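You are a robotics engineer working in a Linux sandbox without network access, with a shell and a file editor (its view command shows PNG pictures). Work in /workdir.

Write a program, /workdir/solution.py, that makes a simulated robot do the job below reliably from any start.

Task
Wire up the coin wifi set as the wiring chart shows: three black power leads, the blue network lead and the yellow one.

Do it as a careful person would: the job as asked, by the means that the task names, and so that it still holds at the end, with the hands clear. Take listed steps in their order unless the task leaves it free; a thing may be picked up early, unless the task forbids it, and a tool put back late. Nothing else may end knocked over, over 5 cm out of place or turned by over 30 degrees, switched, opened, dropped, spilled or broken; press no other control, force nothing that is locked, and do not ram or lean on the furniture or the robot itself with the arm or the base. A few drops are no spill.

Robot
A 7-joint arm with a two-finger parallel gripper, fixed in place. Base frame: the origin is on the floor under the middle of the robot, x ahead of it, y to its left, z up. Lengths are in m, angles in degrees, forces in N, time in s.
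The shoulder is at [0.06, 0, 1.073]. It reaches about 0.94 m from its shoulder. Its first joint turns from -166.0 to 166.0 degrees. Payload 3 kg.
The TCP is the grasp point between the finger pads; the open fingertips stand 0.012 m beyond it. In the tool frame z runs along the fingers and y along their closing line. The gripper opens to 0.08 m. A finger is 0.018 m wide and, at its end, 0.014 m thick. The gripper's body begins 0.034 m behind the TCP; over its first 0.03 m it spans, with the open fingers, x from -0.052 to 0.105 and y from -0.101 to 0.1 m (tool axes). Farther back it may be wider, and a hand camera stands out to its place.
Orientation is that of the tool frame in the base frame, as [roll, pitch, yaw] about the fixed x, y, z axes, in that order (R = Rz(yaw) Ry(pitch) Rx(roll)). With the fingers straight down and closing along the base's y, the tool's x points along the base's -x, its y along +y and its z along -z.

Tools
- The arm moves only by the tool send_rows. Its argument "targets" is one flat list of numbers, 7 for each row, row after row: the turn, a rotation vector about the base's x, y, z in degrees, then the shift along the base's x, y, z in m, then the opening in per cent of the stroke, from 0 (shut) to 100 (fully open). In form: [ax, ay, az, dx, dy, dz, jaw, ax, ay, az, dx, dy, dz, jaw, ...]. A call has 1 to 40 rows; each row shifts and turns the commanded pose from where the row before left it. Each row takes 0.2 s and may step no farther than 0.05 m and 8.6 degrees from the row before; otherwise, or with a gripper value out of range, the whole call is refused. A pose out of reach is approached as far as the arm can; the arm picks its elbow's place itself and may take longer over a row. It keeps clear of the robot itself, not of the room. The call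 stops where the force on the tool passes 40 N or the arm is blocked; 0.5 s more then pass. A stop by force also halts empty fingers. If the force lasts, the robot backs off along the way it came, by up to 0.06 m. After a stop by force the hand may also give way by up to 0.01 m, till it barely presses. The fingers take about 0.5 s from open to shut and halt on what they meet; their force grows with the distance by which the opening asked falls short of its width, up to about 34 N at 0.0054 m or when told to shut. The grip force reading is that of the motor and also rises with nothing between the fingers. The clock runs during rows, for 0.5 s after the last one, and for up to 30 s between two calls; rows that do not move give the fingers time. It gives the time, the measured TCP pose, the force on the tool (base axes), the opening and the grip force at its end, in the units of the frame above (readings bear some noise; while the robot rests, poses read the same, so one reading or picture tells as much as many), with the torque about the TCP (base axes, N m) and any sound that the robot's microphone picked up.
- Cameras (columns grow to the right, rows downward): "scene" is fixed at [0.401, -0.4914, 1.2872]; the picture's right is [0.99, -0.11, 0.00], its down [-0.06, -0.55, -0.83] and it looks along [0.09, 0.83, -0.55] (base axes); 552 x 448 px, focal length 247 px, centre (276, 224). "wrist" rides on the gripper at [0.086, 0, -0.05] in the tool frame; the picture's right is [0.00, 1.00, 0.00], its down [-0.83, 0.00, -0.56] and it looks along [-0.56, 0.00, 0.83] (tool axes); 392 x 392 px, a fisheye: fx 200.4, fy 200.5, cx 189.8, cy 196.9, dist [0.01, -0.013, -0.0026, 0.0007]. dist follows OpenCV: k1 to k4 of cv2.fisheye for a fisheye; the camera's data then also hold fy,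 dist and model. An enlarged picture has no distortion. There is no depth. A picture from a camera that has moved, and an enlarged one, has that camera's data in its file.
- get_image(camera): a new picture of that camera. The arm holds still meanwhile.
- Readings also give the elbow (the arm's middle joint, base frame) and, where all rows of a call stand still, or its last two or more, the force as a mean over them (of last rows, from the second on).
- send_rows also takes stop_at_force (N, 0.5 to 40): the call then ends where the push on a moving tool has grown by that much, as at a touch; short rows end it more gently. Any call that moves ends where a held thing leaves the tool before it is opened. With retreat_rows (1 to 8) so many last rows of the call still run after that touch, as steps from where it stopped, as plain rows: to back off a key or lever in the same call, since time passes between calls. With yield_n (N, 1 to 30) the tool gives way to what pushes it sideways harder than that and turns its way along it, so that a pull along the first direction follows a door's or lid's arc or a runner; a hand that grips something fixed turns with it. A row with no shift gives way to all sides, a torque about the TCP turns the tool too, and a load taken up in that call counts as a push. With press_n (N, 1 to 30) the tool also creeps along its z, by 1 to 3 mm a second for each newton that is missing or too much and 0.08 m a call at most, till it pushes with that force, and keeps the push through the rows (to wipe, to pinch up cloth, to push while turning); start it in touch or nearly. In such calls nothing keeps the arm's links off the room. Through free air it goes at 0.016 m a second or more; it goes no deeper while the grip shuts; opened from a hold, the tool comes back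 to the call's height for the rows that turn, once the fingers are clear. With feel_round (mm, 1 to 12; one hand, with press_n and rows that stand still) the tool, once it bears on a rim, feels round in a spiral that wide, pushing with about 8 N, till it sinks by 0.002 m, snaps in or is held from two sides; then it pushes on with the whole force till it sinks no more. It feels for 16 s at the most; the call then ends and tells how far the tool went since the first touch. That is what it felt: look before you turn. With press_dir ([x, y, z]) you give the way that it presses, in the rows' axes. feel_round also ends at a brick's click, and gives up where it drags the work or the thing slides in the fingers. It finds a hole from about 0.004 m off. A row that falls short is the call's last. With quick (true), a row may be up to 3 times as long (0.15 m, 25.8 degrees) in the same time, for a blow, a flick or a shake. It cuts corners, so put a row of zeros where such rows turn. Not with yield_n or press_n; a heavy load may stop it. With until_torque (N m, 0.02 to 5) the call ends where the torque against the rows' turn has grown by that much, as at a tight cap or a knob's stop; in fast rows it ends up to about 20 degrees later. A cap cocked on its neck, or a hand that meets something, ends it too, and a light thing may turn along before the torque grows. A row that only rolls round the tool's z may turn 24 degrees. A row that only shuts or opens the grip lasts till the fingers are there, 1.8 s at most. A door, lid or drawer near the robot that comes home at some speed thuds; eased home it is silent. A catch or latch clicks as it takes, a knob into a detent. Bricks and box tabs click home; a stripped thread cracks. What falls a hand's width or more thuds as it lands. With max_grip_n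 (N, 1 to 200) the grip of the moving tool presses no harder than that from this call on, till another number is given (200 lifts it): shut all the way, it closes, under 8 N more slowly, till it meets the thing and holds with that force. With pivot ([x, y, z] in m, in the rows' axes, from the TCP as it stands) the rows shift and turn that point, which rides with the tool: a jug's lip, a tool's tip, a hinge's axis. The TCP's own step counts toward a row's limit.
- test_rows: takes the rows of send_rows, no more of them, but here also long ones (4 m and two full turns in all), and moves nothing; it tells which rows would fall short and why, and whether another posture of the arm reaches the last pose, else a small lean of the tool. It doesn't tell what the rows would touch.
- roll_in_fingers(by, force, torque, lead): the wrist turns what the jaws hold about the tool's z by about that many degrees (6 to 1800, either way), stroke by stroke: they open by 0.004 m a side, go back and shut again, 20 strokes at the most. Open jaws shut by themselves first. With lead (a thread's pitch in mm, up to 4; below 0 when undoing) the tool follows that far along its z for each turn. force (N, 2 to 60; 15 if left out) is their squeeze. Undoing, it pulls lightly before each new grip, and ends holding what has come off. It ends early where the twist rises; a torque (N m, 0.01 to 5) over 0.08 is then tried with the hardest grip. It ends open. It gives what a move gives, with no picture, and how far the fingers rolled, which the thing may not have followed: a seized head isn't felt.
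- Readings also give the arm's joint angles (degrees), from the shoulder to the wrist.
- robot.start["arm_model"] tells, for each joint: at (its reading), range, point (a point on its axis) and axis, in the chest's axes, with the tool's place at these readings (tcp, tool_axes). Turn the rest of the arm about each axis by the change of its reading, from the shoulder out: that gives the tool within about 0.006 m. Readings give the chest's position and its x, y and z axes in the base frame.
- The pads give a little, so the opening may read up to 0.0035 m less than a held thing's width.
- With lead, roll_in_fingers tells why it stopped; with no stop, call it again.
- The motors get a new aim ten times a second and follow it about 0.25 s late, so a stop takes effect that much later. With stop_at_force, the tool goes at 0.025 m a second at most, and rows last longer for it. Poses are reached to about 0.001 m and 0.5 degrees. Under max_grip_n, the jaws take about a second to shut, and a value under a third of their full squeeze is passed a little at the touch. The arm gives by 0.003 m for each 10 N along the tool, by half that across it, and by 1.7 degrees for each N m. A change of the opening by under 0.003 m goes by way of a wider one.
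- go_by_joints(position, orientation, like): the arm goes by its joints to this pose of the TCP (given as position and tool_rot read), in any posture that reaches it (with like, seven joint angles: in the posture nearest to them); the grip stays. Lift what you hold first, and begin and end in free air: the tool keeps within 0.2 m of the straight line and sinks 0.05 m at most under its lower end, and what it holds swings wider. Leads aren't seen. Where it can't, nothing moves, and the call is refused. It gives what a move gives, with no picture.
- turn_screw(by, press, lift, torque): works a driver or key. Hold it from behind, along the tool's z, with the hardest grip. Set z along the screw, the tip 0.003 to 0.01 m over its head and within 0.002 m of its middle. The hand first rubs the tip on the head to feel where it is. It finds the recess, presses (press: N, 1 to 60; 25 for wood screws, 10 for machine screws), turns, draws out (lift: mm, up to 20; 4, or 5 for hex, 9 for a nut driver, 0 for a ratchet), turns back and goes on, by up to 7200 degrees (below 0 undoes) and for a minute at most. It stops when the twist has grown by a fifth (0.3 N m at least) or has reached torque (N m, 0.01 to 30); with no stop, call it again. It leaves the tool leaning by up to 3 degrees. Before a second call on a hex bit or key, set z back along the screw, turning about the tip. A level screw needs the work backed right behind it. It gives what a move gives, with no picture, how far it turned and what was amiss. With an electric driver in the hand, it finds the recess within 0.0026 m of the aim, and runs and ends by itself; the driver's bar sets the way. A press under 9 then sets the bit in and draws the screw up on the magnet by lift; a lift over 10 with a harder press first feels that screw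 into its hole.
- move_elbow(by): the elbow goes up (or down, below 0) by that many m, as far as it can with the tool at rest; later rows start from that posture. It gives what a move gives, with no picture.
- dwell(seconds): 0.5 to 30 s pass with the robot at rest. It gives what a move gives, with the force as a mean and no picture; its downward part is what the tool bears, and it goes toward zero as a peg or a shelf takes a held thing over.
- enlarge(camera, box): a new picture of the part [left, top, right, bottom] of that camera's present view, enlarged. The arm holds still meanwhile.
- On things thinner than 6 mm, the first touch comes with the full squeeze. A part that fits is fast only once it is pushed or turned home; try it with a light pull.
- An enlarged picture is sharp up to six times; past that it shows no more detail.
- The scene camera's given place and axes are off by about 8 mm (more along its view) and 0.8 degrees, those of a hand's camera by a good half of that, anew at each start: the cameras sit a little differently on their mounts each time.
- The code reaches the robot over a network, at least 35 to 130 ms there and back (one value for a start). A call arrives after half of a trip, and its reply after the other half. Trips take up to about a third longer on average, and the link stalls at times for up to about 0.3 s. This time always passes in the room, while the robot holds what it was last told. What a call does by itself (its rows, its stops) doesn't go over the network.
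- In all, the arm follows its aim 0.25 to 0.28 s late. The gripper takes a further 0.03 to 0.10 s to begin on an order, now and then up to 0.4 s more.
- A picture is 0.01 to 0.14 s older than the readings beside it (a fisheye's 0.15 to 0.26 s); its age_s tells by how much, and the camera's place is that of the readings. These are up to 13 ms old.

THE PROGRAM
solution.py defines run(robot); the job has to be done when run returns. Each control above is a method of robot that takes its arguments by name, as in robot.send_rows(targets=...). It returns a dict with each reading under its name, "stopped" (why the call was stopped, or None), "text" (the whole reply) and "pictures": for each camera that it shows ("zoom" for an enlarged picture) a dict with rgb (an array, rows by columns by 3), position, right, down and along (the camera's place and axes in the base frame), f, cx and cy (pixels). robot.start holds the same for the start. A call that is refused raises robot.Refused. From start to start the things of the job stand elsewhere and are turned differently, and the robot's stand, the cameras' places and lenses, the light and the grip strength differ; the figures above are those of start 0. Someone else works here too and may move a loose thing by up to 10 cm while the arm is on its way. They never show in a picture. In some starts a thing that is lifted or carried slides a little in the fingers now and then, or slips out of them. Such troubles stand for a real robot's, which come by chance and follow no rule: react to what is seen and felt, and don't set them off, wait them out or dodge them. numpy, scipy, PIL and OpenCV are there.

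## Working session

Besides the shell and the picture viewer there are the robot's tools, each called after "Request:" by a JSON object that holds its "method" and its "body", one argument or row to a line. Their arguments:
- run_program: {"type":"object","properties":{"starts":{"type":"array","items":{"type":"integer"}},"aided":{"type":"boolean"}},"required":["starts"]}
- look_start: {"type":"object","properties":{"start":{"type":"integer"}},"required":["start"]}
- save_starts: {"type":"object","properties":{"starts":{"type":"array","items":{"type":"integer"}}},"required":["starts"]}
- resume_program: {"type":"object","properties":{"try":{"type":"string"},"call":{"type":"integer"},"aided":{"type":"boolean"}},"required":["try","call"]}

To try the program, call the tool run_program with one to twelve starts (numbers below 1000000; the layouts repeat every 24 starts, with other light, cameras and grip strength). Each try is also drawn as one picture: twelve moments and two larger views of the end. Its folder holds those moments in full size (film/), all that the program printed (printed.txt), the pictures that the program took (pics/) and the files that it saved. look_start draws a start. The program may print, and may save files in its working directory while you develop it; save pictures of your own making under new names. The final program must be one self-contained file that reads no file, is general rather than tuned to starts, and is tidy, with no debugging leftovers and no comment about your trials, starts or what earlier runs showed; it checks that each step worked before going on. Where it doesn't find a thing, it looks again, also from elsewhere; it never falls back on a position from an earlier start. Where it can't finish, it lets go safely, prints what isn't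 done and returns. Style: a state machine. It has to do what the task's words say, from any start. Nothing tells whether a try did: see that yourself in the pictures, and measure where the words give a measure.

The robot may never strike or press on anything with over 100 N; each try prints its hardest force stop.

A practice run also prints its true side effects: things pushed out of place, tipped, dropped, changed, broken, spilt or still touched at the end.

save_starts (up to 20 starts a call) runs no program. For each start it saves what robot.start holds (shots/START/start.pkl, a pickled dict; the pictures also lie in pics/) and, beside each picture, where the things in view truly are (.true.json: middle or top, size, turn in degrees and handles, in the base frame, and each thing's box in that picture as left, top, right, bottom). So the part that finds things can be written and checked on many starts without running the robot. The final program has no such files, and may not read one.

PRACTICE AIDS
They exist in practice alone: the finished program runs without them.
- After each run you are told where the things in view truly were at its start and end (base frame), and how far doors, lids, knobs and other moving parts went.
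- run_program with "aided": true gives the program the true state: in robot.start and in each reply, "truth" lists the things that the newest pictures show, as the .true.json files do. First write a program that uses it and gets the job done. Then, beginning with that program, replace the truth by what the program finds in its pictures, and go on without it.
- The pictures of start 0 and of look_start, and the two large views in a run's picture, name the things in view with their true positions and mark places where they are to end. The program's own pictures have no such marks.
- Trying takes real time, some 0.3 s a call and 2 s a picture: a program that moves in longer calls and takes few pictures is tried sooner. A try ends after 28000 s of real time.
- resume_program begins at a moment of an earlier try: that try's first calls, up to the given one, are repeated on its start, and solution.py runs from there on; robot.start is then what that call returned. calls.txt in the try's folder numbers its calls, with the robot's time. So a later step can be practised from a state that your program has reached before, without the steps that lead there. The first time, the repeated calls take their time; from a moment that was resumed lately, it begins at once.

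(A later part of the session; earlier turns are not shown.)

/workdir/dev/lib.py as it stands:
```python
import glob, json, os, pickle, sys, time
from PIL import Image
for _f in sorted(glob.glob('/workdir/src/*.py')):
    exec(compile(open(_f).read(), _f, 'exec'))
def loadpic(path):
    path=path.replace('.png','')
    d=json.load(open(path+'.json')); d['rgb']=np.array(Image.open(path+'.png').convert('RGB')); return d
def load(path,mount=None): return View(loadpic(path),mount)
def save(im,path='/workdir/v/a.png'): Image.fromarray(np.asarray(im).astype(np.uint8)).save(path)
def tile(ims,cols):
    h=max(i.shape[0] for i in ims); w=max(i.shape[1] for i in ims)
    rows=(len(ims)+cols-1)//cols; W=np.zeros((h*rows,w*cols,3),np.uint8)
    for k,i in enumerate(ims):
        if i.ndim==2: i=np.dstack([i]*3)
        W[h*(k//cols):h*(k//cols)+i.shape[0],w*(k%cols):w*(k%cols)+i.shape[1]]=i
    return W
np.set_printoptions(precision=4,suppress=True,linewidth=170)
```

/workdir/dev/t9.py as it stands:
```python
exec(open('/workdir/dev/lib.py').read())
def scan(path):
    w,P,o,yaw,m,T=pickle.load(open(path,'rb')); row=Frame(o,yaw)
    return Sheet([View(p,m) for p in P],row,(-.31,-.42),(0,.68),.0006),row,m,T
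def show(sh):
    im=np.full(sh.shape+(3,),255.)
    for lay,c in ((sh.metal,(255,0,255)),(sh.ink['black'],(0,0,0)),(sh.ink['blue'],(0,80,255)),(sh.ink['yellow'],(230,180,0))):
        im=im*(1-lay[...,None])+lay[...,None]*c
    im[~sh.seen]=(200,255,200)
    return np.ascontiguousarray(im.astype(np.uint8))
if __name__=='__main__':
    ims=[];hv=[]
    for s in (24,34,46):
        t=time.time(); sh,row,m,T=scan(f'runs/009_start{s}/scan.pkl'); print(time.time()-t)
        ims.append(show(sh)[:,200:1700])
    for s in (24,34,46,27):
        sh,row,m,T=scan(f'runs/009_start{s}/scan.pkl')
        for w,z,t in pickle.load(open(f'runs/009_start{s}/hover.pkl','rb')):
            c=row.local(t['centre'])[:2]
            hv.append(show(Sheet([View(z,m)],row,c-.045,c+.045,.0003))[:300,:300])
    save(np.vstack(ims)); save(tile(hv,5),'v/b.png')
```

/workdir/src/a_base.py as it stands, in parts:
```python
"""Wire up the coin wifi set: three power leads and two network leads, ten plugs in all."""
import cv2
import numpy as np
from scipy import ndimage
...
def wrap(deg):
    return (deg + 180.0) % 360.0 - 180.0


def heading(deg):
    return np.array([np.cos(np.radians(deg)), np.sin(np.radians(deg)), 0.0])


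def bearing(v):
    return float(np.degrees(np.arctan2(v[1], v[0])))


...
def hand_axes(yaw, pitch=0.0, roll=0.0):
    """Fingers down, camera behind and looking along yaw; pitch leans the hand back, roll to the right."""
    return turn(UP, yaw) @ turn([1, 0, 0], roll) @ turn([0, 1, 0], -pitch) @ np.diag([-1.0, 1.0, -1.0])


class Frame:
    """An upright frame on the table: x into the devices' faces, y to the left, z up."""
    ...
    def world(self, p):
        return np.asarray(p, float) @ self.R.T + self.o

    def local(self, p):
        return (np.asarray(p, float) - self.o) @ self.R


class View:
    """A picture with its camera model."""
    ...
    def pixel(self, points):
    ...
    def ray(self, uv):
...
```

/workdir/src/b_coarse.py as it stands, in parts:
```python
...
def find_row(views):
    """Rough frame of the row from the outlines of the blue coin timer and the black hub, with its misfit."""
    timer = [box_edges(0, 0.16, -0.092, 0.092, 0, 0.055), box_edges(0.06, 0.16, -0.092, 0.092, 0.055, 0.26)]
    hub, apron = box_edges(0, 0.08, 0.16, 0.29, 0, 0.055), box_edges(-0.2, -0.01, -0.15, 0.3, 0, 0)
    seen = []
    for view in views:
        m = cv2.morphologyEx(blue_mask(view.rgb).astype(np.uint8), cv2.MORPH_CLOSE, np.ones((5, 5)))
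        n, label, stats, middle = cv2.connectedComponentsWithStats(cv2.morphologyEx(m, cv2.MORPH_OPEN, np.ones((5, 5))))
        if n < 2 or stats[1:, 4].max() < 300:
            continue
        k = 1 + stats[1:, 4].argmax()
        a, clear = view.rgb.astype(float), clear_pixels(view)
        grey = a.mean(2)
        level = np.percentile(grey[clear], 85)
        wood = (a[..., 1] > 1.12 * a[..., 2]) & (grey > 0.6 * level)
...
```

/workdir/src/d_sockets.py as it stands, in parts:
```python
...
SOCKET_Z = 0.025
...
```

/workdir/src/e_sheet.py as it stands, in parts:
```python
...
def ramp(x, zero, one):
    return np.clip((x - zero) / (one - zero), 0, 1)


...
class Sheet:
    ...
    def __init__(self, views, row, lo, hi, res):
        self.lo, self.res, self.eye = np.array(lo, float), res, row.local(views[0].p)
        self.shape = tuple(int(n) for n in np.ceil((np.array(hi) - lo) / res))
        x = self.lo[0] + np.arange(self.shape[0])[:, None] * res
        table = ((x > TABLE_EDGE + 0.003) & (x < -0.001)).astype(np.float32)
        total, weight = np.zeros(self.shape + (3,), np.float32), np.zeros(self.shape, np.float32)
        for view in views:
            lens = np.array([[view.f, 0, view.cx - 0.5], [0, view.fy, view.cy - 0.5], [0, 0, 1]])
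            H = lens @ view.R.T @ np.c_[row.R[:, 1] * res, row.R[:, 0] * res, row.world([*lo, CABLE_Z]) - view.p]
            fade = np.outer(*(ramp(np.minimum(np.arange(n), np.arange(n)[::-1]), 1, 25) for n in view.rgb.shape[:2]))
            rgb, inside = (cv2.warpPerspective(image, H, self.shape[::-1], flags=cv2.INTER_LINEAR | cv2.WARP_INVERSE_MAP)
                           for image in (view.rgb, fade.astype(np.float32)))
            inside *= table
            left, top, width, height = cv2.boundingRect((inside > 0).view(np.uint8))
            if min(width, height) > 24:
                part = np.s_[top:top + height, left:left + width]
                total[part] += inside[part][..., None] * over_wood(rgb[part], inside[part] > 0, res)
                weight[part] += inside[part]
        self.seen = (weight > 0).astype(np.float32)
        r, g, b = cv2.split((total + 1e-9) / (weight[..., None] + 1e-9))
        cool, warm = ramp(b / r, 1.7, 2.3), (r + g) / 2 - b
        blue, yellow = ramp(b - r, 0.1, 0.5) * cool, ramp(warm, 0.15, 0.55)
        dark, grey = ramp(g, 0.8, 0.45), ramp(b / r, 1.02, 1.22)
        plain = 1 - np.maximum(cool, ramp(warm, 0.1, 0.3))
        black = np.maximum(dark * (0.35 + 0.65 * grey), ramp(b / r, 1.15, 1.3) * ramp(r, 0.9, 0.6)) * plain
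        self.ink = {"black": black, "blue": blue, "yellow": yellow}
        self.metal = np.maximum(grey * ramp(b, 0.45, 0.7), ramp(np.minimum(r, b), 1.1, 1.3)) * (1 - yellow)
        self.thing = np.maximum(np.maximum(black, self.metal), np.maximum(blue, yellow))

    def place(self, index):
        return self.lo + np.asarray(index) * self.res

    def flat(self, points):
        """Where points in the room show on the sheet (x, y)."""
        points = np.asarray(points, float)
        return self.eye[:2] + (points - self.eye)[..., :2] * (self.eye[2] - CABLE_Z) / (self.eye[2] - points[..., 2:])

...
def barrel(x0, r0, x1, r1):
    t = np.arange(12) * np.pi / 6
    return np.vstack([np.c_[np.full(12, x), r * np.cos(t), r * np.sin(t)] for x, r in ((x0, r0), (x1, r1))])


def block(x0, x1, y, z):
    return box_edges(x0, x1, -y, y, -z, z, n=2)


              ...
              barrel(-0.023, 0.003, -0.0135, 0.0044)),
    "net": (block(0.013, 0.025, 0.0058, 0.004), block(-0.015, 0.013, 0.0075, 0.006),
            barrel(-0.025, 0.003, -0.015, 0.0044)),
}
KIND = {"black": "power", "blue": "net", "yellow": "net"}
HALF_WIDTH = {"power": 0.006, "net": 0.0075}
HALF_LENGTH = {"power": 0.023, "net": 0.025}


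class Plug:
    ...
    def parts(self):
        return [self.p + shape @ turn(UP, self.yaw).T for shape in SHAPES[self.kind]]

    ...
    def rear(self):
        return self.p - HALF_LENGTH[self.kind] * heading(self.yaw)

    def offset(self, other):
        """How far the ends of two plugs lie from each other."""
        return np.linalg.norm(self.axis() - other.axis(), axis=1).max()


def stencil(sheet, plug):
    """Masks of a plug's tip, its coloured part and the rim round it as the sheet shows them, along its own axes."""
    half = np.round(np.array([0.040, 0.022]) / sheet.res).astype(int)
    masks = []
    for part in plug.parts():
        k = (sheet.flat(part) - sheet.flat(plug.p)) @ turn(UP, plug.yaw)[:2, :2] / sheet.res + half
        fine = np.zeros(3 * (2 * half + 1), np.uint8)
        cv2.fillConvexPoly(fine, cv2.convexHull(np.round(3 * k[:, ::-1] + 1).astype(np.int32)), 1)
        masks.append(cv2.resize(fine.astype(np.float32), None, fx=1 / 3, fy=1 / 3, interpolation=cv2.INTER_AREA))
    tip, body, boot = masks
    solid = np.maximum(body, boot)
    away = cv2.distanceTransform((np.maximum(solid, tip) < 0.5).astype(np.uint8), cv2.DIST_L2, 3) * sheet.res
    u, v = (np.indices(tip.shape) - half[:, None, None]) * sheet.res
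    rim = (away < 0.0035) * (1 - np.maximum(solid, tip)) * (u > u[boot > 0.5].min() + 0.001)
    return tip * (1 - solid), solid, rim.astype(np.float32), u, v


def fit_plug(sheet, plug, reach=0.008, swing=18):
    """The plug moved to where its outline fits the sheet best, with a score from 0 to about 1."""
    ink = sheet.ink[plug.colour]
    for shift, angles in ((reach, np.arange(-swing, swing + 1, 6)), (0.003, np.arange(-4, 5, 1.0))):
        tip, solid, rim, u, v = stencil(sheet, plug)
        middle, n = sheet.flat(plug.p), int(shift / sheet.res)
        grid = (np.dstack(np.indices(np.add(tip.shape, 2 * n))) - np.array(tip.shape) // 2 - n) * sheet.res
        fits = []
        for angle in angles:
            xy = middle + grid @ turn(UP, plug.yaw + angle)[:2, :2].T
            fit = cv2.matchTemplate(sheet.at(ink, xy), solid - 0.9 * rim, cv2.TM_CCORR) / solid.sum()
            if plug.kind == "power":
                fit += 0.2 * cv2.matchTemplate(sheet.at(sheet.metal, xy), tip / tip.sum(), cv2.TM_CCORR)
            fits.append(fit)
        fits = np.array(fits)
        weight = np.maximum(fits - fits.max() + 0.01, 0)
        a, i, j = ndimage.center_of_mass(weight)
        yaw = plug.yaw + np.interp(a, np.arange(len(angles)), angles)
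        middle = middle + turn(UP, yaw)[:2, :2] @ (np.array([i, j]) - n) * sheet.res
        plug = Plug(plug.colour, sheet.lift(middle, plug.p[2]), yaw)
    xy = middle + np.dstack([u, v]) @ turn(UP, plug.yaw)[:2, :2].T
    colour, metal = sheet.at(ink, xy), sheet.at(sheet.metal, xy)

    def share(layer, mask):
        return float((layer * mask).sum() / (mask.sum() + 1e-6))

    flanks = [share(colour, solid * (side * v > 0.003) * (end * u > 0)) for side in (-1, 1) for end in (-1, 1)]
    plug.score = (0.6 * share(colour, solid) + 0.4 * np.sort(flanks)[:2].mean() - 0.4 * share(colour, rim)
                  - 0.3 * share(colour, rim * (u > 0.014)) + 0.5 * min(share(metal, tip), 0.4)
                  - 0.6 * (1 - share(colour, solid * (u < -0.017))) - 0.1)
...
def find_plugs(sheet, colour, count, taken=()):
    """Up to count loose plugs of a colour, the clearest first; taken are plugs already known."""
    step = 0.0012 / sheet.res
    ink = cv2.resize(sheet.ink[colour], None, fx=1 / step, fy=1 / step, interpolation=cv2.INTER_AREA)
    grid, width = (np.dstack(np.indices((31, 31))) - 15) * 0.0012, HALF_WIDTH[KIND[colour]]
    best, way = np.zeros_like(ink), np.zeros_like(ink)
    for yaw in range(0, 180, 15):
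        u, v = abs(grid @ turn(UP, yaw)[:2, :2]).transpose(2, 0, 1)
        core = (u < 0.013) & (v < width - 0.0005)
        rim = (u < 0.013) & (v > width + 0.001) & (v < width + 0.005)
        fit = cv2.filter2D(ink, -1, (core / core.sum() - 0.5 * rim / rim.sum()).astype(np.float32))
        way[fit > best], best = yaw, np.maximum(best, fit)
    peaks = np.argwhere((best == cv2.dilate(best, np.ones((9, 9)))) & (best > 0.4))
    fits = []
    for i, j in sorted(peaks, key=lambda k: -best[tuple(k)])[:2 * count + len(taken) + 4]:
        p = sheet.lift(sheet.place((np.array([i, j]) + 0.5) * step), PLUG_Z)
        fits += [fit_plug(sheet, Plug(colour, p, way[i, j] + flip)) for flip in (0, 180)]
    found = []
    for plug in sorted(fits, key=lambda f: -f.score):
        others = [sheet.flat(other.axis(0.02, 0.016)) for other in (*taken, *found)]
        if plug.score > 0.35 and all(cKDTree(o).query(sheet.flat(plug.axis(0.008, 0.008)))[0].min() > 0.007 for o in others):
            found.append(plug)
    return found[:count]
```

View /workdir/v/a.png

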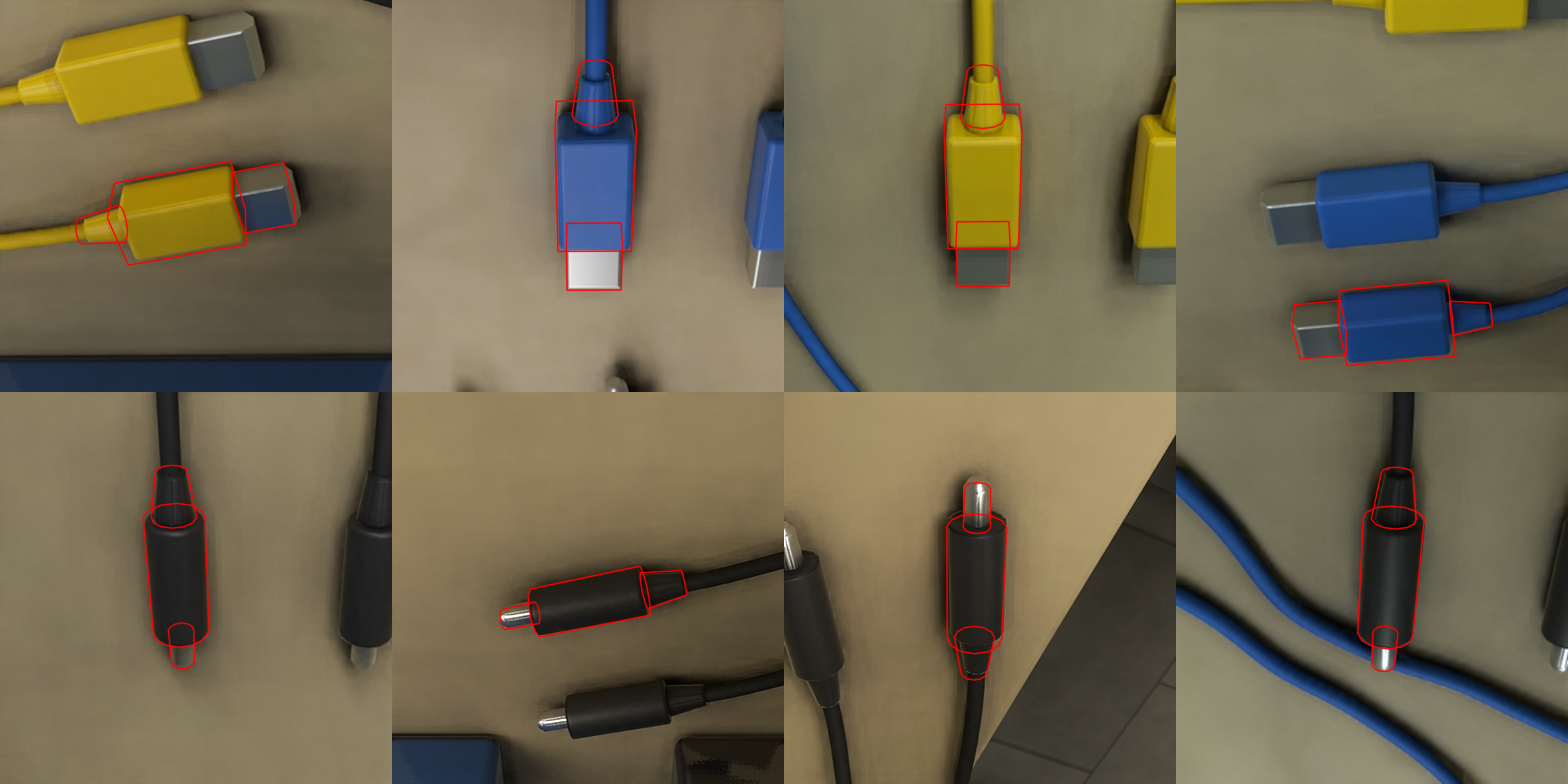

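```bash
cd /workdir && python3 - <<'E'
s=open('src/e_sheet.py').read()
s=s.replace('''    "net": (block(0.013, 0.025, 0.0058, 0.004), block(-0.015, 0.013, 0.0075, 0.006),
            barrel(-0.025, 0.003, -0.015, 0.0044)),''','''    "net": (block(0.013, 0.025, 0.0058, 0.004), block(-0.013, 0.013, 0.0073, 0.0056),
            barrel(-0.023, 0.003, -0.013, 0.0044)),''')
s=s.replace('HALF_LENGTH = {"power": 0.023, "net": 0.025}\n','')
s=s.replace('self.p - HALF_LENGTH[self.kind] * heading','self.p - 0.023 * heading')
s=s.replace('''    step = 0.0012 / sheet.res
''','''    step = 0.002 / sheet.res
''').replace('(np.dstack(np.indices((31, 31))) - 15) * 0.0012','(np.dstack(np.indices((17, 17))) - 8) * 0.002')
s=s.replace('''        core = (u < 0.013) & (v < width - 0.0005)
        rim = (u < 0.013) & (v > width + 0.001) & (v < width + 0.005)
''','''        core = ramp(u, 0.014, 0.012) * ramp(v, width + 0.0005, width - 0.0015)
        rim = ramp(u, 0.014, 0.012) * ramp(abs(v - width - 0.003), 0.003, 0.001)
''').replace('np.ones((9, 9))','np.ones((5, 5))').replace('np.array([0.040, 0.022])','np.array([0.036, 0.019])')
open('src/e_sheet.py','w').write(s)
E
cat > src/f_cables.py <<'E'


# ---------------------------------------------------------------- following cables

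CABLE_LENGTH = {"black": 0.52, "blue": 0.52, "yellow": 0.30}      # from boot to boot
UNLIKELY = 25.0
STRIDE = 0.003


def cable_costs(sheet, colour, plugs):
    """What it costs to follow a cable across each spot: nothing on it, a little where it may be hidden."""
    own = cv2.GaussianBlur(sheet.ink[colour], (0, 0), 0.001 / sheet.res)
    cover = np.max([ink for name, ink in sheet.ink.items() if name != colour], axis=0)
    bodies = np.zeros(sheet.shape, np.float32)
    for plug in plugs:
        for part in plug.parts()[:2]:
            k = (sheet.flat(part) - sheet.lo) / sheet.res
            cv2.fillConvexPoly(bodies, cv2.convexHull(np.round(k[:, ::-1]).astype(np.int32)), 1)
    cover = cv2.dilate(np.maximum(cover, bodies), np.ones((3, 3)))
    return np.minimum(3 * ramp(own * (1 - bodies), 0.8, 0.0) ** 2, 3 - 2.4 * cover)


def follow(sheet, costs, colour, plug, others):
    """Follow the cable from a plug along all its likely ways.

    Gives the best (cost, path) to each of the other plugs, and the (cost, path) of ways that leave the picture.
    """
    turns = np.radians([-28, -16, -8, -3, 0, 3, 8, 16, 28])
    bend = 1.5 * abs(turns) + 7 * turns ** 2
    mouths = np.array([sheet.flat(other.rear()) for other in others]).reshape(-1, 2)
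    inward = np.radians([other.yaw for other in others])
    xy = sheet.flat(plug.rear()) + np.array([[0, 0], [1, 0], [-1, 0], [0, 1], [0, -1]]) * 0.0015
    way, cost = np.full(5, np.radians(plug.yaw + 180)), np.zeros(5)
    trail, joins, exits = [], {}, {}

    def path(step, k):
        points = []
        for places, parents in trail[step::-1]:
            points.append(places[k])
            k = parents[k]
        return np.array(points[::-1])

    for step in range(int(1.2 * CABLE_LENGTH[colour] / STRIDE)):
        parent = np.repeat(np.arange(len(way)), len(turns))
        way, cost = (way[:, None] + turns).ravel(), (cost[:, None] + bend).ravel()
        xy = xy[parent] + STRIDE * np.c_[np.cos(way), np.sin(way)]
        k = tuple(np.clip(np.round((xy - sheet.lo) / sheet.res).astype(int), 0, np.array(sheet.shape) - 1).T)
        cost = cost + costs[k]
        order = np.argsort(cost)
        order = order[cost[order] < cost.min() + 14]
        cells = np.floor(np.c_[xy / 0.0012, way % (2 * np.pi) / 0.14])[order] @ [1e7, 1e3, 1]
        keep = order[np.sort(np.unique(cells, return_index=True)[1])][:900]
        gone = (sheet.seen[k] == 0)[keep] | (xy[keep] < sheet.lo).any(1) | (xy[keep] > sheet.place(sheet.shape)).any(1)
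        xy, way, cost = xy[keep], way[keep], cost[keep]
        trail.append((xy, parent[keep]))
        for i in np.flatnonzero(gone)[:20]:
            spot = tuple(np.round(xy[i] / 0.01))
            if cost[i] < exits.get(spot, (np.inf,))[0]:
                exits[spot] = cost[i], step, i
        miss = np.linalg.norm(xy[:, None] - mouths, axis=2)
        total = cost[:, None] + (miss / 0.003) ** 2 + 14 * (1 - np.cos(way[:, None] - inward))
        total += min((((step + 1) * STRIDE - CABLE_LENGTH[colour]) / 0.014) ** 2, 12)
        for j, i in enumerate(total.argmin(0)):
            if miss[i, j] < 0.006 and total[i, j] < joins.get(j, (np.inf,))[0]:
                joins[j] = total[i, j], step, i
        cost = np.where(gone, np.inf, cost)
        if cost.min() > 90:
            break
    return ({j: (c, path(step, i)) for j, (c, step, i) in joins.items()},
            [(c, path(step, i)) for c, step, i in sorted(exits.values())[:6]])
E
cat > dev/t12.py <<'E'
exec(open('/workdir/dev/t9.py').read().split('if __name__')[0])
for s in (24,34,46,27):
    sh,row,m,T=scan(f'runs/009_start{s}/scan.pkl'); t=time.time()
    P=find_plugs(sh,'black',6)+find_plugs(sh,'blue',2)+find_plugs(sh,'yellow',2); print(s,time.time()-t)
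    for col in KIND:
        Q=[p for p in P if p.colour==col]; C=cable_costs(sh,col,P)
        for i,p in enumerate(Q):
            t=time.time(); J,X=follow(sh,C,col,p,Q)
            print('  ',col,i,{j:(round(c,1),len(w)*3) for j,(c,w) in J.items()},[(round(c,1),len(w)*3) for c,w in X][:3],round(time.time()-t,2))
E
python3 dev/t12.py | sed 's/np.float64//g'
```

```text
24 2.86635422706604
   black 0 {0: ((40.3), 3), 1: ((18.9), 555)} [] 0.36
   black 1 {1: ((40.3), 3), 0: ((20.3), 555)} [] 0.37
   black 2 {2: ((40.3), 3), 3: ((25.0), 558)} [] 0.42
   black 3 {3: ((40.3), 3), 2: ((25.1), 558)} [] 0.42
   black 4 {4: ((40.4), 3), 5: ((42.3), 93)} [((0.9), 39), ((2.0), 39), ((5.3), 48)] 0.13
   black 5 {5: ((40.5), 3)} [((1.7), 60), ((6.1), 66), ((7.0), 57)] 0.09
   blue 0 {0: ((40.3), 3), 1: ((12.1), 540)} [] 0.36
   blue 1 {1: ((40.3), 3), 0: ((12.2), 537)} [] 0.37
   yellow 0 {0: ((40.3), 3), 1: ((24.1), 360)} [] 0.22
   yellow 1 {1: ((40.3), 3), 0: ((24.1), 360)} [] 0.21
34 3.089600086212158
   black 0 {0: ((40.3), 3), 1: ((21.4), 555)} [] 0.47
   black 1 {1: ((40.3), 3), 0: ((20.9), 555)} [((27.9), 606), ((31.9), 615), ((38.8), 624)] 0.5
   black 2 {2: ((40.3), 3), 3: ((25.2), 558)} [] 0.55
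   black 3 {3: ((40.3), 3), 2: ((26.7), 561)} [] 0.53
   black 4 {4: ((40.4), 3)} [((1.8), 90), ((5.6), 96), ((5.8), 84)] 0.12
   black 5 {5: ((40.3), 3), 4: ((52.2), 111), 3: ((120.8), 216)} [((1.3), 39), ((1.8), 42), ((4.3), 30)] 0.14
   blue 0 {0: ((40.3), 3), 1: ((14.0), 534)} [] 0.45
   blue 1 {1: ((40.3), 3), 0: ((14.9), 531)} [] 0.4
   yellow 0 {0: ((40.4), 3), 1: ((25.4), 360)} [] 0.25
   yellow 1 {1: ((40.3), 3), 0: ((25.1), 360)} [] 0.22
46 3.2082746028900146
   black 0 {0: ((40.3), 3), 1: ((19.8), 552)} [] 0.37
   black 1 {1: ((40.4), 3), 0: ((19.7), 555)} [] 0.36
   black 2 {2: ((40.4), 3), 5: ((17.7), 555)} [] 0.41
   black 3 {3: ((40.3), 3)} [((5.4), 273), ((8.7), 273), ((14.8), 282)] 0.19
   black 4 {4: ((40.3), 3), 3: ((70.8), 336)} [((1.9), 123), ((2.9), 126), ((5.5), 117)] 0.27
   black 5 {5: ((40.6), 3), 2: ((18.0), 555)} [] 0.39
   blue 0 {0: ((40.3), 3), 1: ((16.9), 540)} [] 0.4
   blue 1 {1: ((40.3), 3), 0: ((15.0), 540)} [((48.3), 624)] 0.37
   yellow 0 {0: ((40.3), 3), 1: ((25.4), 360)} [] 0.18
   yellow 1 {1: ((40.3), 3), 0: ((25.5), 360)} [] 0.19
27 2.65596342086792
   black 0 {0: ((40.3), 3), 1: ((18.7), 549)} [] 0.37
   black 1 {1: ((40.3), 3), 0: ((18.9), 552)} [] 0.4
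   black 2 {2: ((40.3), 3), 3: ((22.9), 558)} [] 0.31
   black 3 {3: ((40.3), 3), 2: ((22.3), 561)} [] 0.36
   black 4 {4: ((40.3), 3), 5: ((17.4), 552)} [] 0.36
   black 5 {5: ((40.3), 3), 4: ((17.1), 552)} [] 0.41
   blue 0 {0: ((40.3), 3), 1: ((11.8), 531)} [] 0.34
   blue 1 {1: ((40.3), 3), 0: ((11.6), 531)} [] 0.33
   yellow 0 {0: ((40.3), 3), 1: ((20.8), 354)} [] 0.2
   yellow 1 {1: ((40.3), 3), 0: ((21.1), 360)} [] 0.19
```

```bash
cd /workdir && cat > src/c_arm.py <<'E'


# ---------------------------------------------------------------- the arm

CAMERA = np.array([0.086, 0.0, -0.05])      # in the tool frame
STROKE = 0.08


class Arm:
    """Moves the hand to poses given as a place and (yaw, pitch, roll) in its frame, and takes pictures."""

    def __init__(self, robot):
        self.robot, self.mount, self.opening, self.heard = robot, np.zeros(6), STROKE, ""
        self.frame, self.angles = Frame(np.zeros(3), 0), np.zeros(3)
        self.note(robot.start)

    def note(self, reply):
        self.reply, self.gap, self.stopped = reply, reply["finger_gap"], reply.get("stopped")
        self.heard += str(reply.get("heard", ""))
        self.work_in(self.frame)

    def work_in(self, frame):
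        self.frame, self.p = frame, frame.local(self.reply["position"])
        self.R = frame.R.T @ Rot.from_euler("xyz", self.reply["tool_rot"], degrees=True).as_matrix()
        self.force = np.array(self.reply.get("mean force", self.reply["contact_force"])) @ frame.R
        yaw, roll, pitch = Rot.from_matrix(self.R @ np.diag([-1.0, 1.0, -1.0])).as_euler("ZXY", degrees=True)
        self.angles = np.array([self.angles[0] + wrap(yaw - self.angles[0]), -pitch, roll])

    def wrist_yaw(self, p, yaw):
        """The turn count of yaw that lies best within the wrist's range at p."""
        middle = bearing(self.frame.world(p) - [0.06, 0, 0]) + 45 - self.frame.yaw
        return middle + wrap(yaw - middle)

    def rows(self, stops, step=0.035, spin=7.5):
        """Rows that lead through the stops, each a place and its angles."""
        p, angles, out = self.p, self.angles, []
        for q, b in stops:
            q, b = np.array(q, float), angles if b is None else np.array(b, float)
            n = int(np.ceil(max(np.linalg.norm(q - p) / step, np.linalg.norm(b - angles) / spin, 1)))
            axes = [hand_axes(*a) for a in np.linspace(angles, b, n + 1)]
            out += [np.r_[Rot.from_matrix(R1 @ R0.T).as_rotvec(degrees=True), (q - p) / n]
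                    for R0, R1 in zip(axes, axes[1:])]
            p, angles = q, b
        return out

    def send(self, rows, **options):
        """Run rows; False if they were stopped."""
        rows = (np.reshape(rows, (-1, 2, 3)) @ self.frame.R.T).reshape(-1, 6)
        rows = np.c_[rows, np.full(len(rows), 100 * self.opening / STROKE)]
        for k in range(0, len(rows), 20):
            self.note(self.robot.send_rows(targets=rows[k:k + 20].ravel().tolist(), **options))
            if self.stopped:
                return False
        return True

    def move(self, p, angles=None, step=0.035, spin=7.5, **options):
        return self.send(self.rows([(p, angles)], step, spin), **options)

    def settle(self, p, angles, tolerance=0.0005):
        """Take out what is left of the error after a move."""
        for _ in range(4):
            if np.linalg.norm(p - self.p) < tolerance and abs(angles - self.angles).max() < 0.6:
                break
            if not self.move(p, angles, step=0.004):
                return False
        return True

    def press(self, way, force, rows, **options):
        """Creep along way until the hand pushes with that force."""
        return self.send(np.zeros((rows, 6)), press_n=force, press_dir=(self.frame.R @ way).tolist(), **options)

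    def grip(self, opening):
        self.opening = opening
        self.send(np.zeros((2, 6)))

    def rest(self, seconds=0.5):
        self.note(self.robot.dwell(seconds=seconds))

    def look(self):
        self.rest()
        return View(self.robot.get_image(camera="wrist")["pictures"]["wrist"], self.mount)

    def zoom(self, wide, points):
        """An enlarged picture of the smallest square of the wide view that holds the points."""
        def window(rays):
            q = rays.reshape(-1, 3) @ wide.R
            q = q[:, :2] / np.maximum(q[:, 2:], 0.2)
            return np.r_[(q.min(0) + q.max(0)) / 2, np.ptp(q, axis=0).max()]

        points, corners = self.frame.world(points), np.array([[-1, -1], [1, -1], [-1, 1], [1, 1]])
        wanted, middle = window(points - wide.p), wide.pixel(points).reshape(-1, 2).mean(0)
        q = least_squares(lambda q: window(wide.ray(q[:2] + q[2] * corners)) - wanted, np.r_[middle, 15]).x
        size = np.array(wide.rgb.shape[1::-1])
        box = np.round(q[:2].clip(10, size - 10) + max(q[2], 10) * corners[[0, 3]]).clip(0, size)
        return View(self.robot.enlarge(camera="wrist", box=box.astype(int).ravel().tolist())["pictures"]["zoom"], self.mount)
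E
python3 - <<'E'
s=open('/workdir/src/f_cables.py').read()
s=s.replace('{"black": 0.52, "blue": 0.52, "yellow": 0.30}','{"black": 0.555, "blue": 0.535, "yellow": 0.358}').replace('UNLIKELY = 25.0\n','')
s+='''

def link_costs(sheet, ends, plugs):
    """For each two black plugs, how unlikely it looks that one cable joins them."""
    costs, links = cable_costs(sheet, "black", plugs), np.full((6, 6), 32.0)
    traced = [follow(sheet, costs, "black", end, ends) for end in ends]
    for i, j in itertools.combinations(range(len(ends)), 2):
        ways = [50.0] + [traced[a][0][b][0] for a, b in ((i, j), (j, i)) if b in traced[a][0]]
        for (cost_a, a), (cost_b, b) in itertools.product(traced[i][1], traced[j][1]):
            apart = np.linalg.norm(a[-1] - b[-1])
            if apart > 0.003 and (len(a) + len(b)) * STRIDE + apart < CABLE_LENGTH["black"] + 0.02:
                ways.append(cost_a + cost_b + 14 + 20 * apart)
        links[i, j] = links[j, i] = min(ways)
    return links


class Pairing:
    """Which of the six black plugs share a lead, judged from the cables and from how the plugs have moved."""

    ORDERS = np.array(list(itertools.permutations(range(6))))
    WAYS = np.array([m for m in ORDERS if (m[m] == range(6)).all() and (m != range(6)).all()])

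    def __init__(self):
        self.ends, self.handled, self.cost = None, [], np.zeros(len(self.WAYS))

    def moved(self, plug, now):
        """The hand has taken this plug and left it as now (None: nobody knows where)."""
        for i, end in enumerate(self.ends):
            if end is plug:
                self.ends[i] = now
                self.handled.append(i)

    def update(self, ends, links):
        ends = (ends + [None] * 6)[:6]

        def apart(old, new):
            return np.array([[a.offset(b) if a and b else np.nan for b in new] for a in old])

        if self.ends is None:
            beside = np.nan_to_num(np.clip((apart(ends, ends) - 0.05) / 0.015, 0, 5), nan=3)
            prior = beside[range(6), self.WAYS].sum(1) / 2
        else:
            shift, prior = apart(self.ends, ends), np.full(len(self.WAYS), np.inf)
            dragged, disturbed = (np.nan_to_num((shift > 0.004) * np.minimum(base + shift / scale, top), nan=4)
                                  for base, scale, top in ((1, 0.08, 5), (3, 0.025, 9)))
            same = (self.WAYS[:, self.ORDERS][:, None] == self.ORDERS[:, self.WAYS].swapaxes(0, 1)).all(3)
            for k, way in enumerate(self.WAYS):
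                move = np.where(np.isin(way, self.handled)[:, None], dragged, disturbed)
                total = self.cost[k] + move[range(6), self.ORDERS].sum(1)
                prior = np.minimum(prior, np.where(same[:, k], total, np.inf).min(1))
        seen = links[range(6), self.WAYS].sum(1) / 2
        cost = prior + np.maximum(seen - seen.min() - 3, 0)
        self.ends, self.handled, self.cost = ends, [], np.minimum(cost - cost.min(), 25)

    def mate(self, plug):
        return self.ends[self.WAYS[self.cost.argmin()][self.ends.index(plug)]]

    def margin(self, plug):
        """How much less likely any other mate of this plug is."""
        mates = self.WAYS[:, self.ends.index(plug)]
        return self.cost[mates != mates[self.cost.argmin()]].min()
'''
open('/workdir/src/f_cables.py','w').write(s)
s=open('/workdir/src/a_base.py').read()
s=s.replace('import cv2\n','import itertools\n\nimport cv2\n')
open('/workdir/src/a_base.py','w').write(s)
s=open('/workdir/src/e_sheet.py').read()
s=s.replace('''    ink = sheet.ink[plug.colour]
    for shift''','''    ink = sheet.ink[plug.colour]
    signed = sheet.signed[plug.colour]
    for shift''').replace('sheet.at(ink, xy), solid - 0.9 * rim','sheet.at(signed, xy), solid - 0.9 * rim')
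s=s.replace('''        self.metal = np''','''        self.signed = {name: (ink - 0.5) * self.seen for name, ink in self.ink.items()}
        self.metal = np''')
s=s.replace('''    ink = sheet.ink[plug.colour]
    signed = sheet.signed[plug.colour]
''','').replace('sheet.at(signed, xy)','sheet.at(sheet.signed[plug.colour], xy)')
s=s.replace('colour, metal = sheet.at(ink, xy), sheet.at(sheet.metal, xy)','colour, metal, seen = (sheet.at(layer, xy) for layer in (sheet.ink[plug.colour], sheet.metal, sheet.seen))')
s=s.replace('''        return float((layer * mask).sum() / (mask.sum() + 1e-6))''','''        return float((layer * mask).sum() / ((mask * (0.2 + 0.8 * seen)).sum() + 1e-6))''')
open('/workdir/src/e_sheet.py','w').write(s)
E
cat > src/g_plan.py <<'E'


# ---------------------------------------------------------------- room for the hand

# What stands on the table, as x0, x1, y0, y1 and height in the row frame.
FIXTURES = np.array([
    [0.0, 0.10, 0.355, 0.485, 0.0555], [0.065, 0.10, 0.355, 0.485, 0.18],        # modem and its rods
    [0.0, 0.09, 0.145, 0.305, 0.0555],                                           # hub
    [0.0, 0.17, -0.095, 0.095, 0.0555], [0.06, 0.17, -0.095, 0.095, 0.28],       # timer and its tower
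    [0.0, 0.10, -0.265, -0.145, 0.0555], [0.04, 0.09, -0.235, -0.175, 0.28],     # aerial and its mast
    [0.11, 0.50, -0.50, 0.80, 0.30],                                             # chart
])


def box_skin(x0, x1, y0, y1, z0, z1, step=0.012):
    ticks = [np.linspace(a, b, 2 + int((b - a) / step)) for a, b in ((x0, x1), (y0, y1), (z0, z1))]
    points = np.stack(np.meshgrid(*ticks), -1).reshape(-1, 3)
    return points[((points == points.min(0)) | (points == points.max(0))).any(1)]


HAND = np.vstack([box_skin(-0.022, 0.022, -0.101, 0.101, -0.05, -0.034),
                  box_skin(-0.033, 0.033, -0.101, 0.101, -0.10, -0.05, 0.02),
                  box_skin(-0.052, -0.03, -0.04, 0.04, -0.11, -0.052, 0.02),
                  box_skin(0.03, 0.108, -0.03, 0.03, -0.11, -0.041, 0.02),
                  box_skin(-0.05, 0.05, -0.05, 0.05, -0.30, -0.10, 0.03)])
TIP_Z = 0.0122      # the fingertips in the tool frame


def fingertips(inner, outer):
    """Points on the ends of both fingers, from inner to outer away from the hand's middle."""
    x, y = np.meshgrid(np.linspace(-0.009, 0.009, 10), np.linspace(inner, outer, 2 + int((outer - inner) / 0.0015)))
    return np.vstack([np.c_[x.ravel(), side * y.ravel(), np.full(x.size, TIP_Z)] for side in (-1, 1)])


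class Room:
    """How low the hand may go over the devices and the plugs in them."""

    def __init__(self, plugged=()):
        plugs = [[-0.040, 0, plug.p[1] - 0.007, plug.p[1] + 0.007, SOCKET_Z + 0.007] for plug in plugged]
        self.boxes = np.vstack([FIXTURES, *plugs]) + [-0.003, 0.003, -0.003, 0.003, 0.001]

    def lowest(self, xy, angles, opening):
        """The least height of the TCP at xy."""
        y = opening / 2 + np.array([[0, 0.007, 0.014], [0, 0.012, 0.024]])
        fingers = [[x, side * b, z] for x in (-0.0095, 0, 0.0095) for side in (-1, 1)
                   for z, row in zip((TIP_Z, -0.012), y) for b in row]
        points = np.vstack([HAND, fingers]) @ hand_axes(*angles).T + [xy[0], xy[1], 0]
        floor = -points[:len(HAND), 2].min() + 0.015
        x, y, z = points[points[:, 0] > -0.045].T[..., None]
        x0, x1, y0, y1, top = self.boxes.T
        return np.max((top - z) * ((x > x0) & (x < x1) & (y > y0) & (y < y1)), initial=floor)

    def free(self, stops, opening):
        """Whether the straight ways between the stops keep clear."""
        for (p, a), (q, b) in zip(stops, stops[1:]):
            n = int(max(np.linalg.norm((q - p)[:2]) / 0.008, abs(b - a).max() / 4))
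            for t in np.linspace(0, 1, n + 2)[1:-1] if n else ():
                at = p + t * (q - p)
                if at[2] < self.lowest(at, a + t * (b - a), opening) + 0.006:
                    return False
        return True

    def route(self, start, goal, opening, height):
        """Stops from start to goal: straight if that is clear, else by way of the open table."""
        (p, a), (q, b) = ((np.array(place, float), np.array(angles, float)) for place, angles in (start, goal))
        for x, z in itertools.product((1.0, -0.09, -0.14), (height, 0.11, 0.2)):
            over_p, over_q = (np.r_[s[:2], max(s[2], z)] for s in (p, q))
            out_p, out_q = (np.r_[min(s[0], x), s[1:]] for s in (over_p, over_q))
            stops = [(p, a), (over_p, a), (out_p, a), (out_q, b), (over_q, b), (q, b)]
            if self.free(stops, opening):
                break
        return [s for before, s in zip(stops, stops[1:]) if not all(map(np.allclose, before, s))] or [(q, b)]


# ---------------------------------------------------------------- choosing a grasp

DEEPEST = {"power": 0.0118, "net": 0.0140}      # how far past the TCP a plug's middle may lie and still hold
GRIP_BACK = 0.002                               # the TCP goes this far behind the plug's middle


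def relief(sheet, target, plugs):
    """Heights of what lies on the table round the target."""
    def paint(layer, xy, value):
        k = np.round((xy - sheet.lo) / sheet.res).astype(np.int32)
        cv2.fillConvexPoly(layer, cv2.convexHull(k[:, ::-1].copy()), value)

    def disc(size):
        return cv2.getStructuringElement(cv2.MORPH_ELLIPSE, (int(size / sheet.res) | 1,) * 2)

    known, tall = np.zeros(sheet.shape, np.uint8), np.zeros(sheet.shape, np.float32)
    for plug in plugs:
        for part in plug.parts():
            paint(known, sheet.flat(part), 1)
            if plug is not target and plug.p[2] < 0.015:
                paint(tall, part[:, :2], float(part[:, 2].max()))
    rest = (sheet.thing > 0.6) & (cv2.dilate(known, disc(0.003)) == 0)
    cables = cv2.morphologyEx(rest.view(np.uint8), cv2.MORPH_OPEN, disc(0.002))
    heaps = cv2.morphologyEx(cables, cv2.MORPH_OPEN, disc(0.011))
    return cv2.dilate(np.maximum(tall, 0.0042 * cables + 0.007 * heaps).astype(np.float32), disc(0.002))


class Grasp:
    """Where the fingers come down, and where they shut after sliding along the plug."""

    def __init__(self, cost, key, angles, opening, land, shut):
        self.cost, self.key, self.angles, self.opening, self.land, self.shut = cost, key, angles, opening, land, shut
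        self.backwards = key[0] != 0


def plan_grasp(sheet, heights, room, plug, failed=()):
    """The safest grasp of a plug that is not among the failed ones, or None."""
    def standing(xy, tips):
        """The least height of the TCP that keeps these fingertip points off the things below."""
        return float((sheet.at(heights, (xy + tips[:, :2])[None])[0].clip(0.0008) + 0.0002 - tips[:, 2]).max())

    half, way, best = HALF_WIDTH[plug.kind], heading(plug.yaw), None
    rolls = (0, 4, -4, 8, -8, 12, -12) + ((17, -17) if plug.kind == "net" else ())
    slides = (0, 0.004, -0.004, 0.02, -0.02, 0.03, -0.03, 0.04, -0.04, 0.05, -0.05)
    for flip, roll, play, slide in itertools.product((0, 180), rolls, (0.004, 0.002), slides):
        key = flip, int(np.sign(slide) * (abs(slide) > 0.01)), abs(roll) > 0
        cost = flip / 25 + abs(roll) / 5 + (play < 0.003) * 0.7 + (abs(slide) > 0.01) * 2 + 40 * abs(slide)
        cost += 5 * list(failed).count(key)
        if best and cost >= best.cost:
            continue
        angles, opening = np.array([plug.yaw + flip, 0.0, roll]), 2 * (half + play)
        R = hand_axes(*angles)
        tips, sweep = (fingertips(inner, opening / 2 + 0.0135) @ R.T for inner in (opening / 2, half + 0.002))
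        shut = plug.p - GRIP_BACK * way - 0.010 * R[:, 2]
        land = shut + slide * way
        top = plug.p[2] + DEEPEST[plug.kind] * -R[2, 2]
        z = standing(land[:2], tips)
        if z > top:
            continue
        z = max(z, *(room.lowest(p, angles, opening) for p in (land, shut)))
        if z > top:
            continue
        passing = [standing(p[:2], sweep) for p in np.linspace(land, shut, 4)]
        if z < max(passing) <= top:
            z = max(passing)
        cost += 2.0 * (max(passing) > top) + 3.0 * (passing[-1] > z and abs(slide) < 0.01) + 400 * (z - 0.013)
        if not best or cost < best.cost:
            best = Grasp(cost, key, angles, opening, np.r_[land[:2], z], np.r_[shut[:2], z])
    return best


def free_spot(sheet, heights, near, anchor, reach):
    """An empty place well out from the devices, close to near and within reach of the anchor."""
    space = cv2.distanceTransform(((heights < 0.001) & (sheet.seen > 0)).view(np.uint8), cv2.DIST_L2, 3) * sheet.res
    spots = np.dstack(np.meshgrid(np.arange(-0.23, -0.11, 0.01), np.arange(-0.30, 0.55, 0.01)))
    cost = np.linalg.norm(spots - near[:2], axis=2) - 6 * np.minimum(sheet.at(space, spots), 0.032)
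    if anchor is not None:
        cost += 10 * np.maximum(np.linalg.norm(spots - anchor[:2], axis=2) - reach, 0)
    return spots.reshape(-1, 2)[cost.argmin()]
E
cat > dev/t13.py <<'E'
exec(open('/workdir/dev/t9.py').read().split('if __name__')[0])
for s in (24,34,46,27):
    sh,row,m,T=scan(f'runs/009_start{s}/scan.pkl'); t=time.time()
    P=find_plugs(sh,'black',6)+find_plugs(sh,'blue',2)+find_plugs(sh,'yellow',2); print(s,time.time()-t)
    t=time.time(); pr=Pairing(); B=P[:6]; L=link_costs(sh,B,P); pr.update(B,L); print(pr.WAYS[pr.cost.argmin()],np.sort(pr.cost)[:3],time.time()-t)
    pr.moved(B[0],None); B2=[B[k] for k in (3,1,4,5,0,2)]; t=time.time(); pr.update(B2,np.zeros((6,6))); print([(3,1,4,5,0,2)[k] for k in pr.WAYS[pr.cost.argmin()]],np.sort(pr.cost)[:3],time.time()-t)
    for p in P:
        t=time.time(); g=plan_grasp(sh,relief(sh,p,P),Room(),p)
        print('  ',p.colour,(p.p*1000).round(),round(p.yaw),g and (round(g.cost,1),g.key,g.angles[2],g.opening,((g.land-g.shut)*1000).round(),round(g.shut[2]*1000,1)),round(time.time()-t,2))
E
python3 dev/t13.py | sed 's/np.float64//g;s/array//g'
```

```text
24 3.4576451778411865
[1 0 3 2 5 4] [ 0. 25. 25.] 2.4305646419525146
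[2, 0, 5, 4, 1, 3] [0.     7.696  7.9409] 0.0068817138671875
   black [-41. 107.   6.] -104 ((2.9), (0, 0, True), (8.0), 0.02, ([0., 0., 0.]), (16.4)) 0.1
   black [-80. 117.   6.] -104 ((2.1), (0, 0, True), (4.0), 0.02, ([0., 0., 0.]), (16.4)) 0.05
   black [-153.   97.    6.] 104 ((0.1), (0, 0, False), (0.0), 0.02, ([0., 0., 0.]), (13.2)) 0.02
   black [-192.   87.    6.] 109 ((0.1), (0, 0, False), (0.0), 0.02, ([0., 0., 0.]), (13.2)) 0.03
   black [-268.  160.    6.] -63 ((0.1), (0, 0, False), (0.0), 0.02, ([0., 0., 0.]), (13.2)) 0.03
   black [-243.  195.    6.] -50 ((0.1), (0, 0, False), (0.0), 0.02, ([0., 0., 0.]), (13.2)) 0.02
   blue [-123.  176.    6.] -91 ((0.1), (0, 0, False), (0.0), 0.023, ([0., 0., 0.]), (13.2)) 0.03
   blue [-163.  177.    6.] -91 ((0.1), (0, 0, False), (0.0), 0.023, ([0., 0., 0.]), (13.2)) 0.03
   yellow [-100.   42.    6.] 74 ((1.8), (0, 0, True), (-4.0), 0.023, ([0., 0., 0.]), (15.5)) 0.08
   yellow [-53.  13.   6.] 73 ((3.0), (0, 0, True), (-8.0), 0.023, ([0., 0., 0.]), (16.6)) 0.12
34 3.241935968399048
[1 0 3 2 5 4] [ 0. 25. 25.] 2.496345043182373
[2, 0, 5, 4, 1, 3] [0.     8.2874 8.3641] 0.007273435592651367
   black [-16. 128.   6.] -76 None 0.29
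   black [-55. 120.   6.] -77 ((2.9), (0, 0, True), (8.0), 0.02, ([0., 0., 0.]), (16.4)) 0.09
   black [-141.  129.    6.] 95 ((0.1), (0, 0, False), (0.0), 0.02, ([0., 0., 0.]), (13.2)) 0.03
   black [-183.  126.    6.] 92 ((0.1), (0, 0, False), (0.0), 0.02, ([0., 0., 0.]), (13.2)) 0.03
   black [-245.  131.    6.] -61 ((0.1), (0, 0, False), (0.0), 0.02, ([0., 0., 0.]), (13.2)) 0.03
   black [-275.  106.    6.] -67 ((0.1), (0, 0, False), (0.0), 0.02, ([0., 0., 0.]), (13.2)) 0.03
   blue [-130.  249.    6.] -92 ((0.1), (0, 0, False), (0.0), 0.023, ([0., 0., 0.]), (13.2)) 0.03
   blue [-167.  249.    6.] -98 ((0.1), (0, 0, False), (0.0), 0.023, ([0., 0., 0.]), (13.2)) 0.03
   yellow [-95.  31.   6.] 58 ((1.8), (0, 0, True), (-4.0), 0.023, ([0., 0., 0.]), (15.5)) 0.08
   yellow [-61.  -0.   6.] 73 ((2.8), (0, 0, True), (-4.0), 0.023, ([0., 0., 0.]), (18.0)) 0.09
46 3.8302180767059326
[1 0 5 4 3 2] [ 0. 25. 25.] 2.3581058979034424
[4, 0, 3, 2, 1, 5] [0. 9. 9.] 0.005524873733520508
   black [-43. 241.   6.] -112 ((3.2), (0, 0, True), (8.0), 0.02, ([0., 0., 0.]), (17.0)) 0.09
   black [-80. 255.   6.] -113 ((7.3), (0, -1, True), (4.0), 0.02, ([ 8., 18.,  0.]), (17.2)) 0.11
   black [-223.   53.    6.] 111 ((0.1), (0, 0, False), (0.0), 0.02, ([0., 0., 0.]), (13.2)) 0.02
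   black [-226.  217.    6.] -80 ((0.1), (0, 0, False), (0.0), 0.02, ([0., 0., 0.]), (13.2)) 0.02
   black [-265.  209.    6.] -80 ((0.1), (0, 0, False), (0.0), 0.02, ([0., 0., 0.]), (13.2)) 0.02
   black [-183.   74.    6.] 132 ((1.4), (0, 0, False), (0.0), 0.02, ([0., 0., 0.]), (16.6)) 0.03
   blue [-33. 137.   6.] -82 ((3.9), (0, 0, True), (8.0), 0.019, ([0., 0., 0.]), (17.0)) 0.1
   blue [-73. 132.   6.] -83 ((2.5), (0, 0, True), (4.0), 0.023, ([0., 0., 0.]), (17.2)) 0.06
   yellow [-127.  146.    6.] 92 ((0.1), (0, 0, False), (0.0), 0.023, ([0., 0., 0.]), (13.2)) 0.02
   yellow [-167.  144.    6.] 92 ((0.1), (0, 0, False), (0.0), 0.023, ([0., 0., 0.]), (13.2)) 0.02
27 2.585453987121582
[1 0 3 2 5 4] [ 0. 25. 25.] 3.053971767425537
[2, 0, 5, 4, 1, 3] [0.     8.0144 8.0416] 0.008968114852905273
   black [-84. 199.   6.] -109 ((2.1), (0, 0, True), (4.0), 0.02, ([0., 0., 0.]), (16.4)) 0.07
   black [-46. 187.   6.] -108 ((2.9), (0, 0, True), (8.0), 0.02, ([0., 0., 0.]), (16.4)) 0.11
   black [-90.  99.   6.] 74 ((2.1), (0, 0, True), (-4.0), 0.02, ([0., 0., 0.]), (16.4)) 0.08
   black [-128.  110.    6.] 74 ((0.1), (0, 0, False), (0.0), 0.02, ([0., 0., 0.]), (13.2)) 0.03
   black [-266.  147.    6.] -88 ((0.1), (0, 0, False), (0.0), 0.02, ([0., 0., 0.]), (13.2)) 0.03
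   black [-226.  149.    6.] -88 ((0.1), (0, 0, False), (0.0), 0.02, ([0., 0., 0.]), (13.2)) 0.03
   blue [-131.  267.    6.] -82 ((0.1), (0, 0, False), (0.0), 0.023, ([0., 0., 0.]), (13.2)) 0.03
   blue [-170.  262.    6.] -82 ((1.4), (0, 0, False), (0.0), 0.023, ([0., 0., 0.]), (16.5)) 0.11
   yellow [-56. -16.   6.] 103 ((3.0), (0, 0, True), (-8.0), 0.023, ([0., 0., 0.]), (16.6)) 0.11
   yellow [-95. -26.   6.] 103 ((1.8), (0, 0, True), (-4.0), 0.023, ([0., 0., 0.]), (15.5)) 0.08
```

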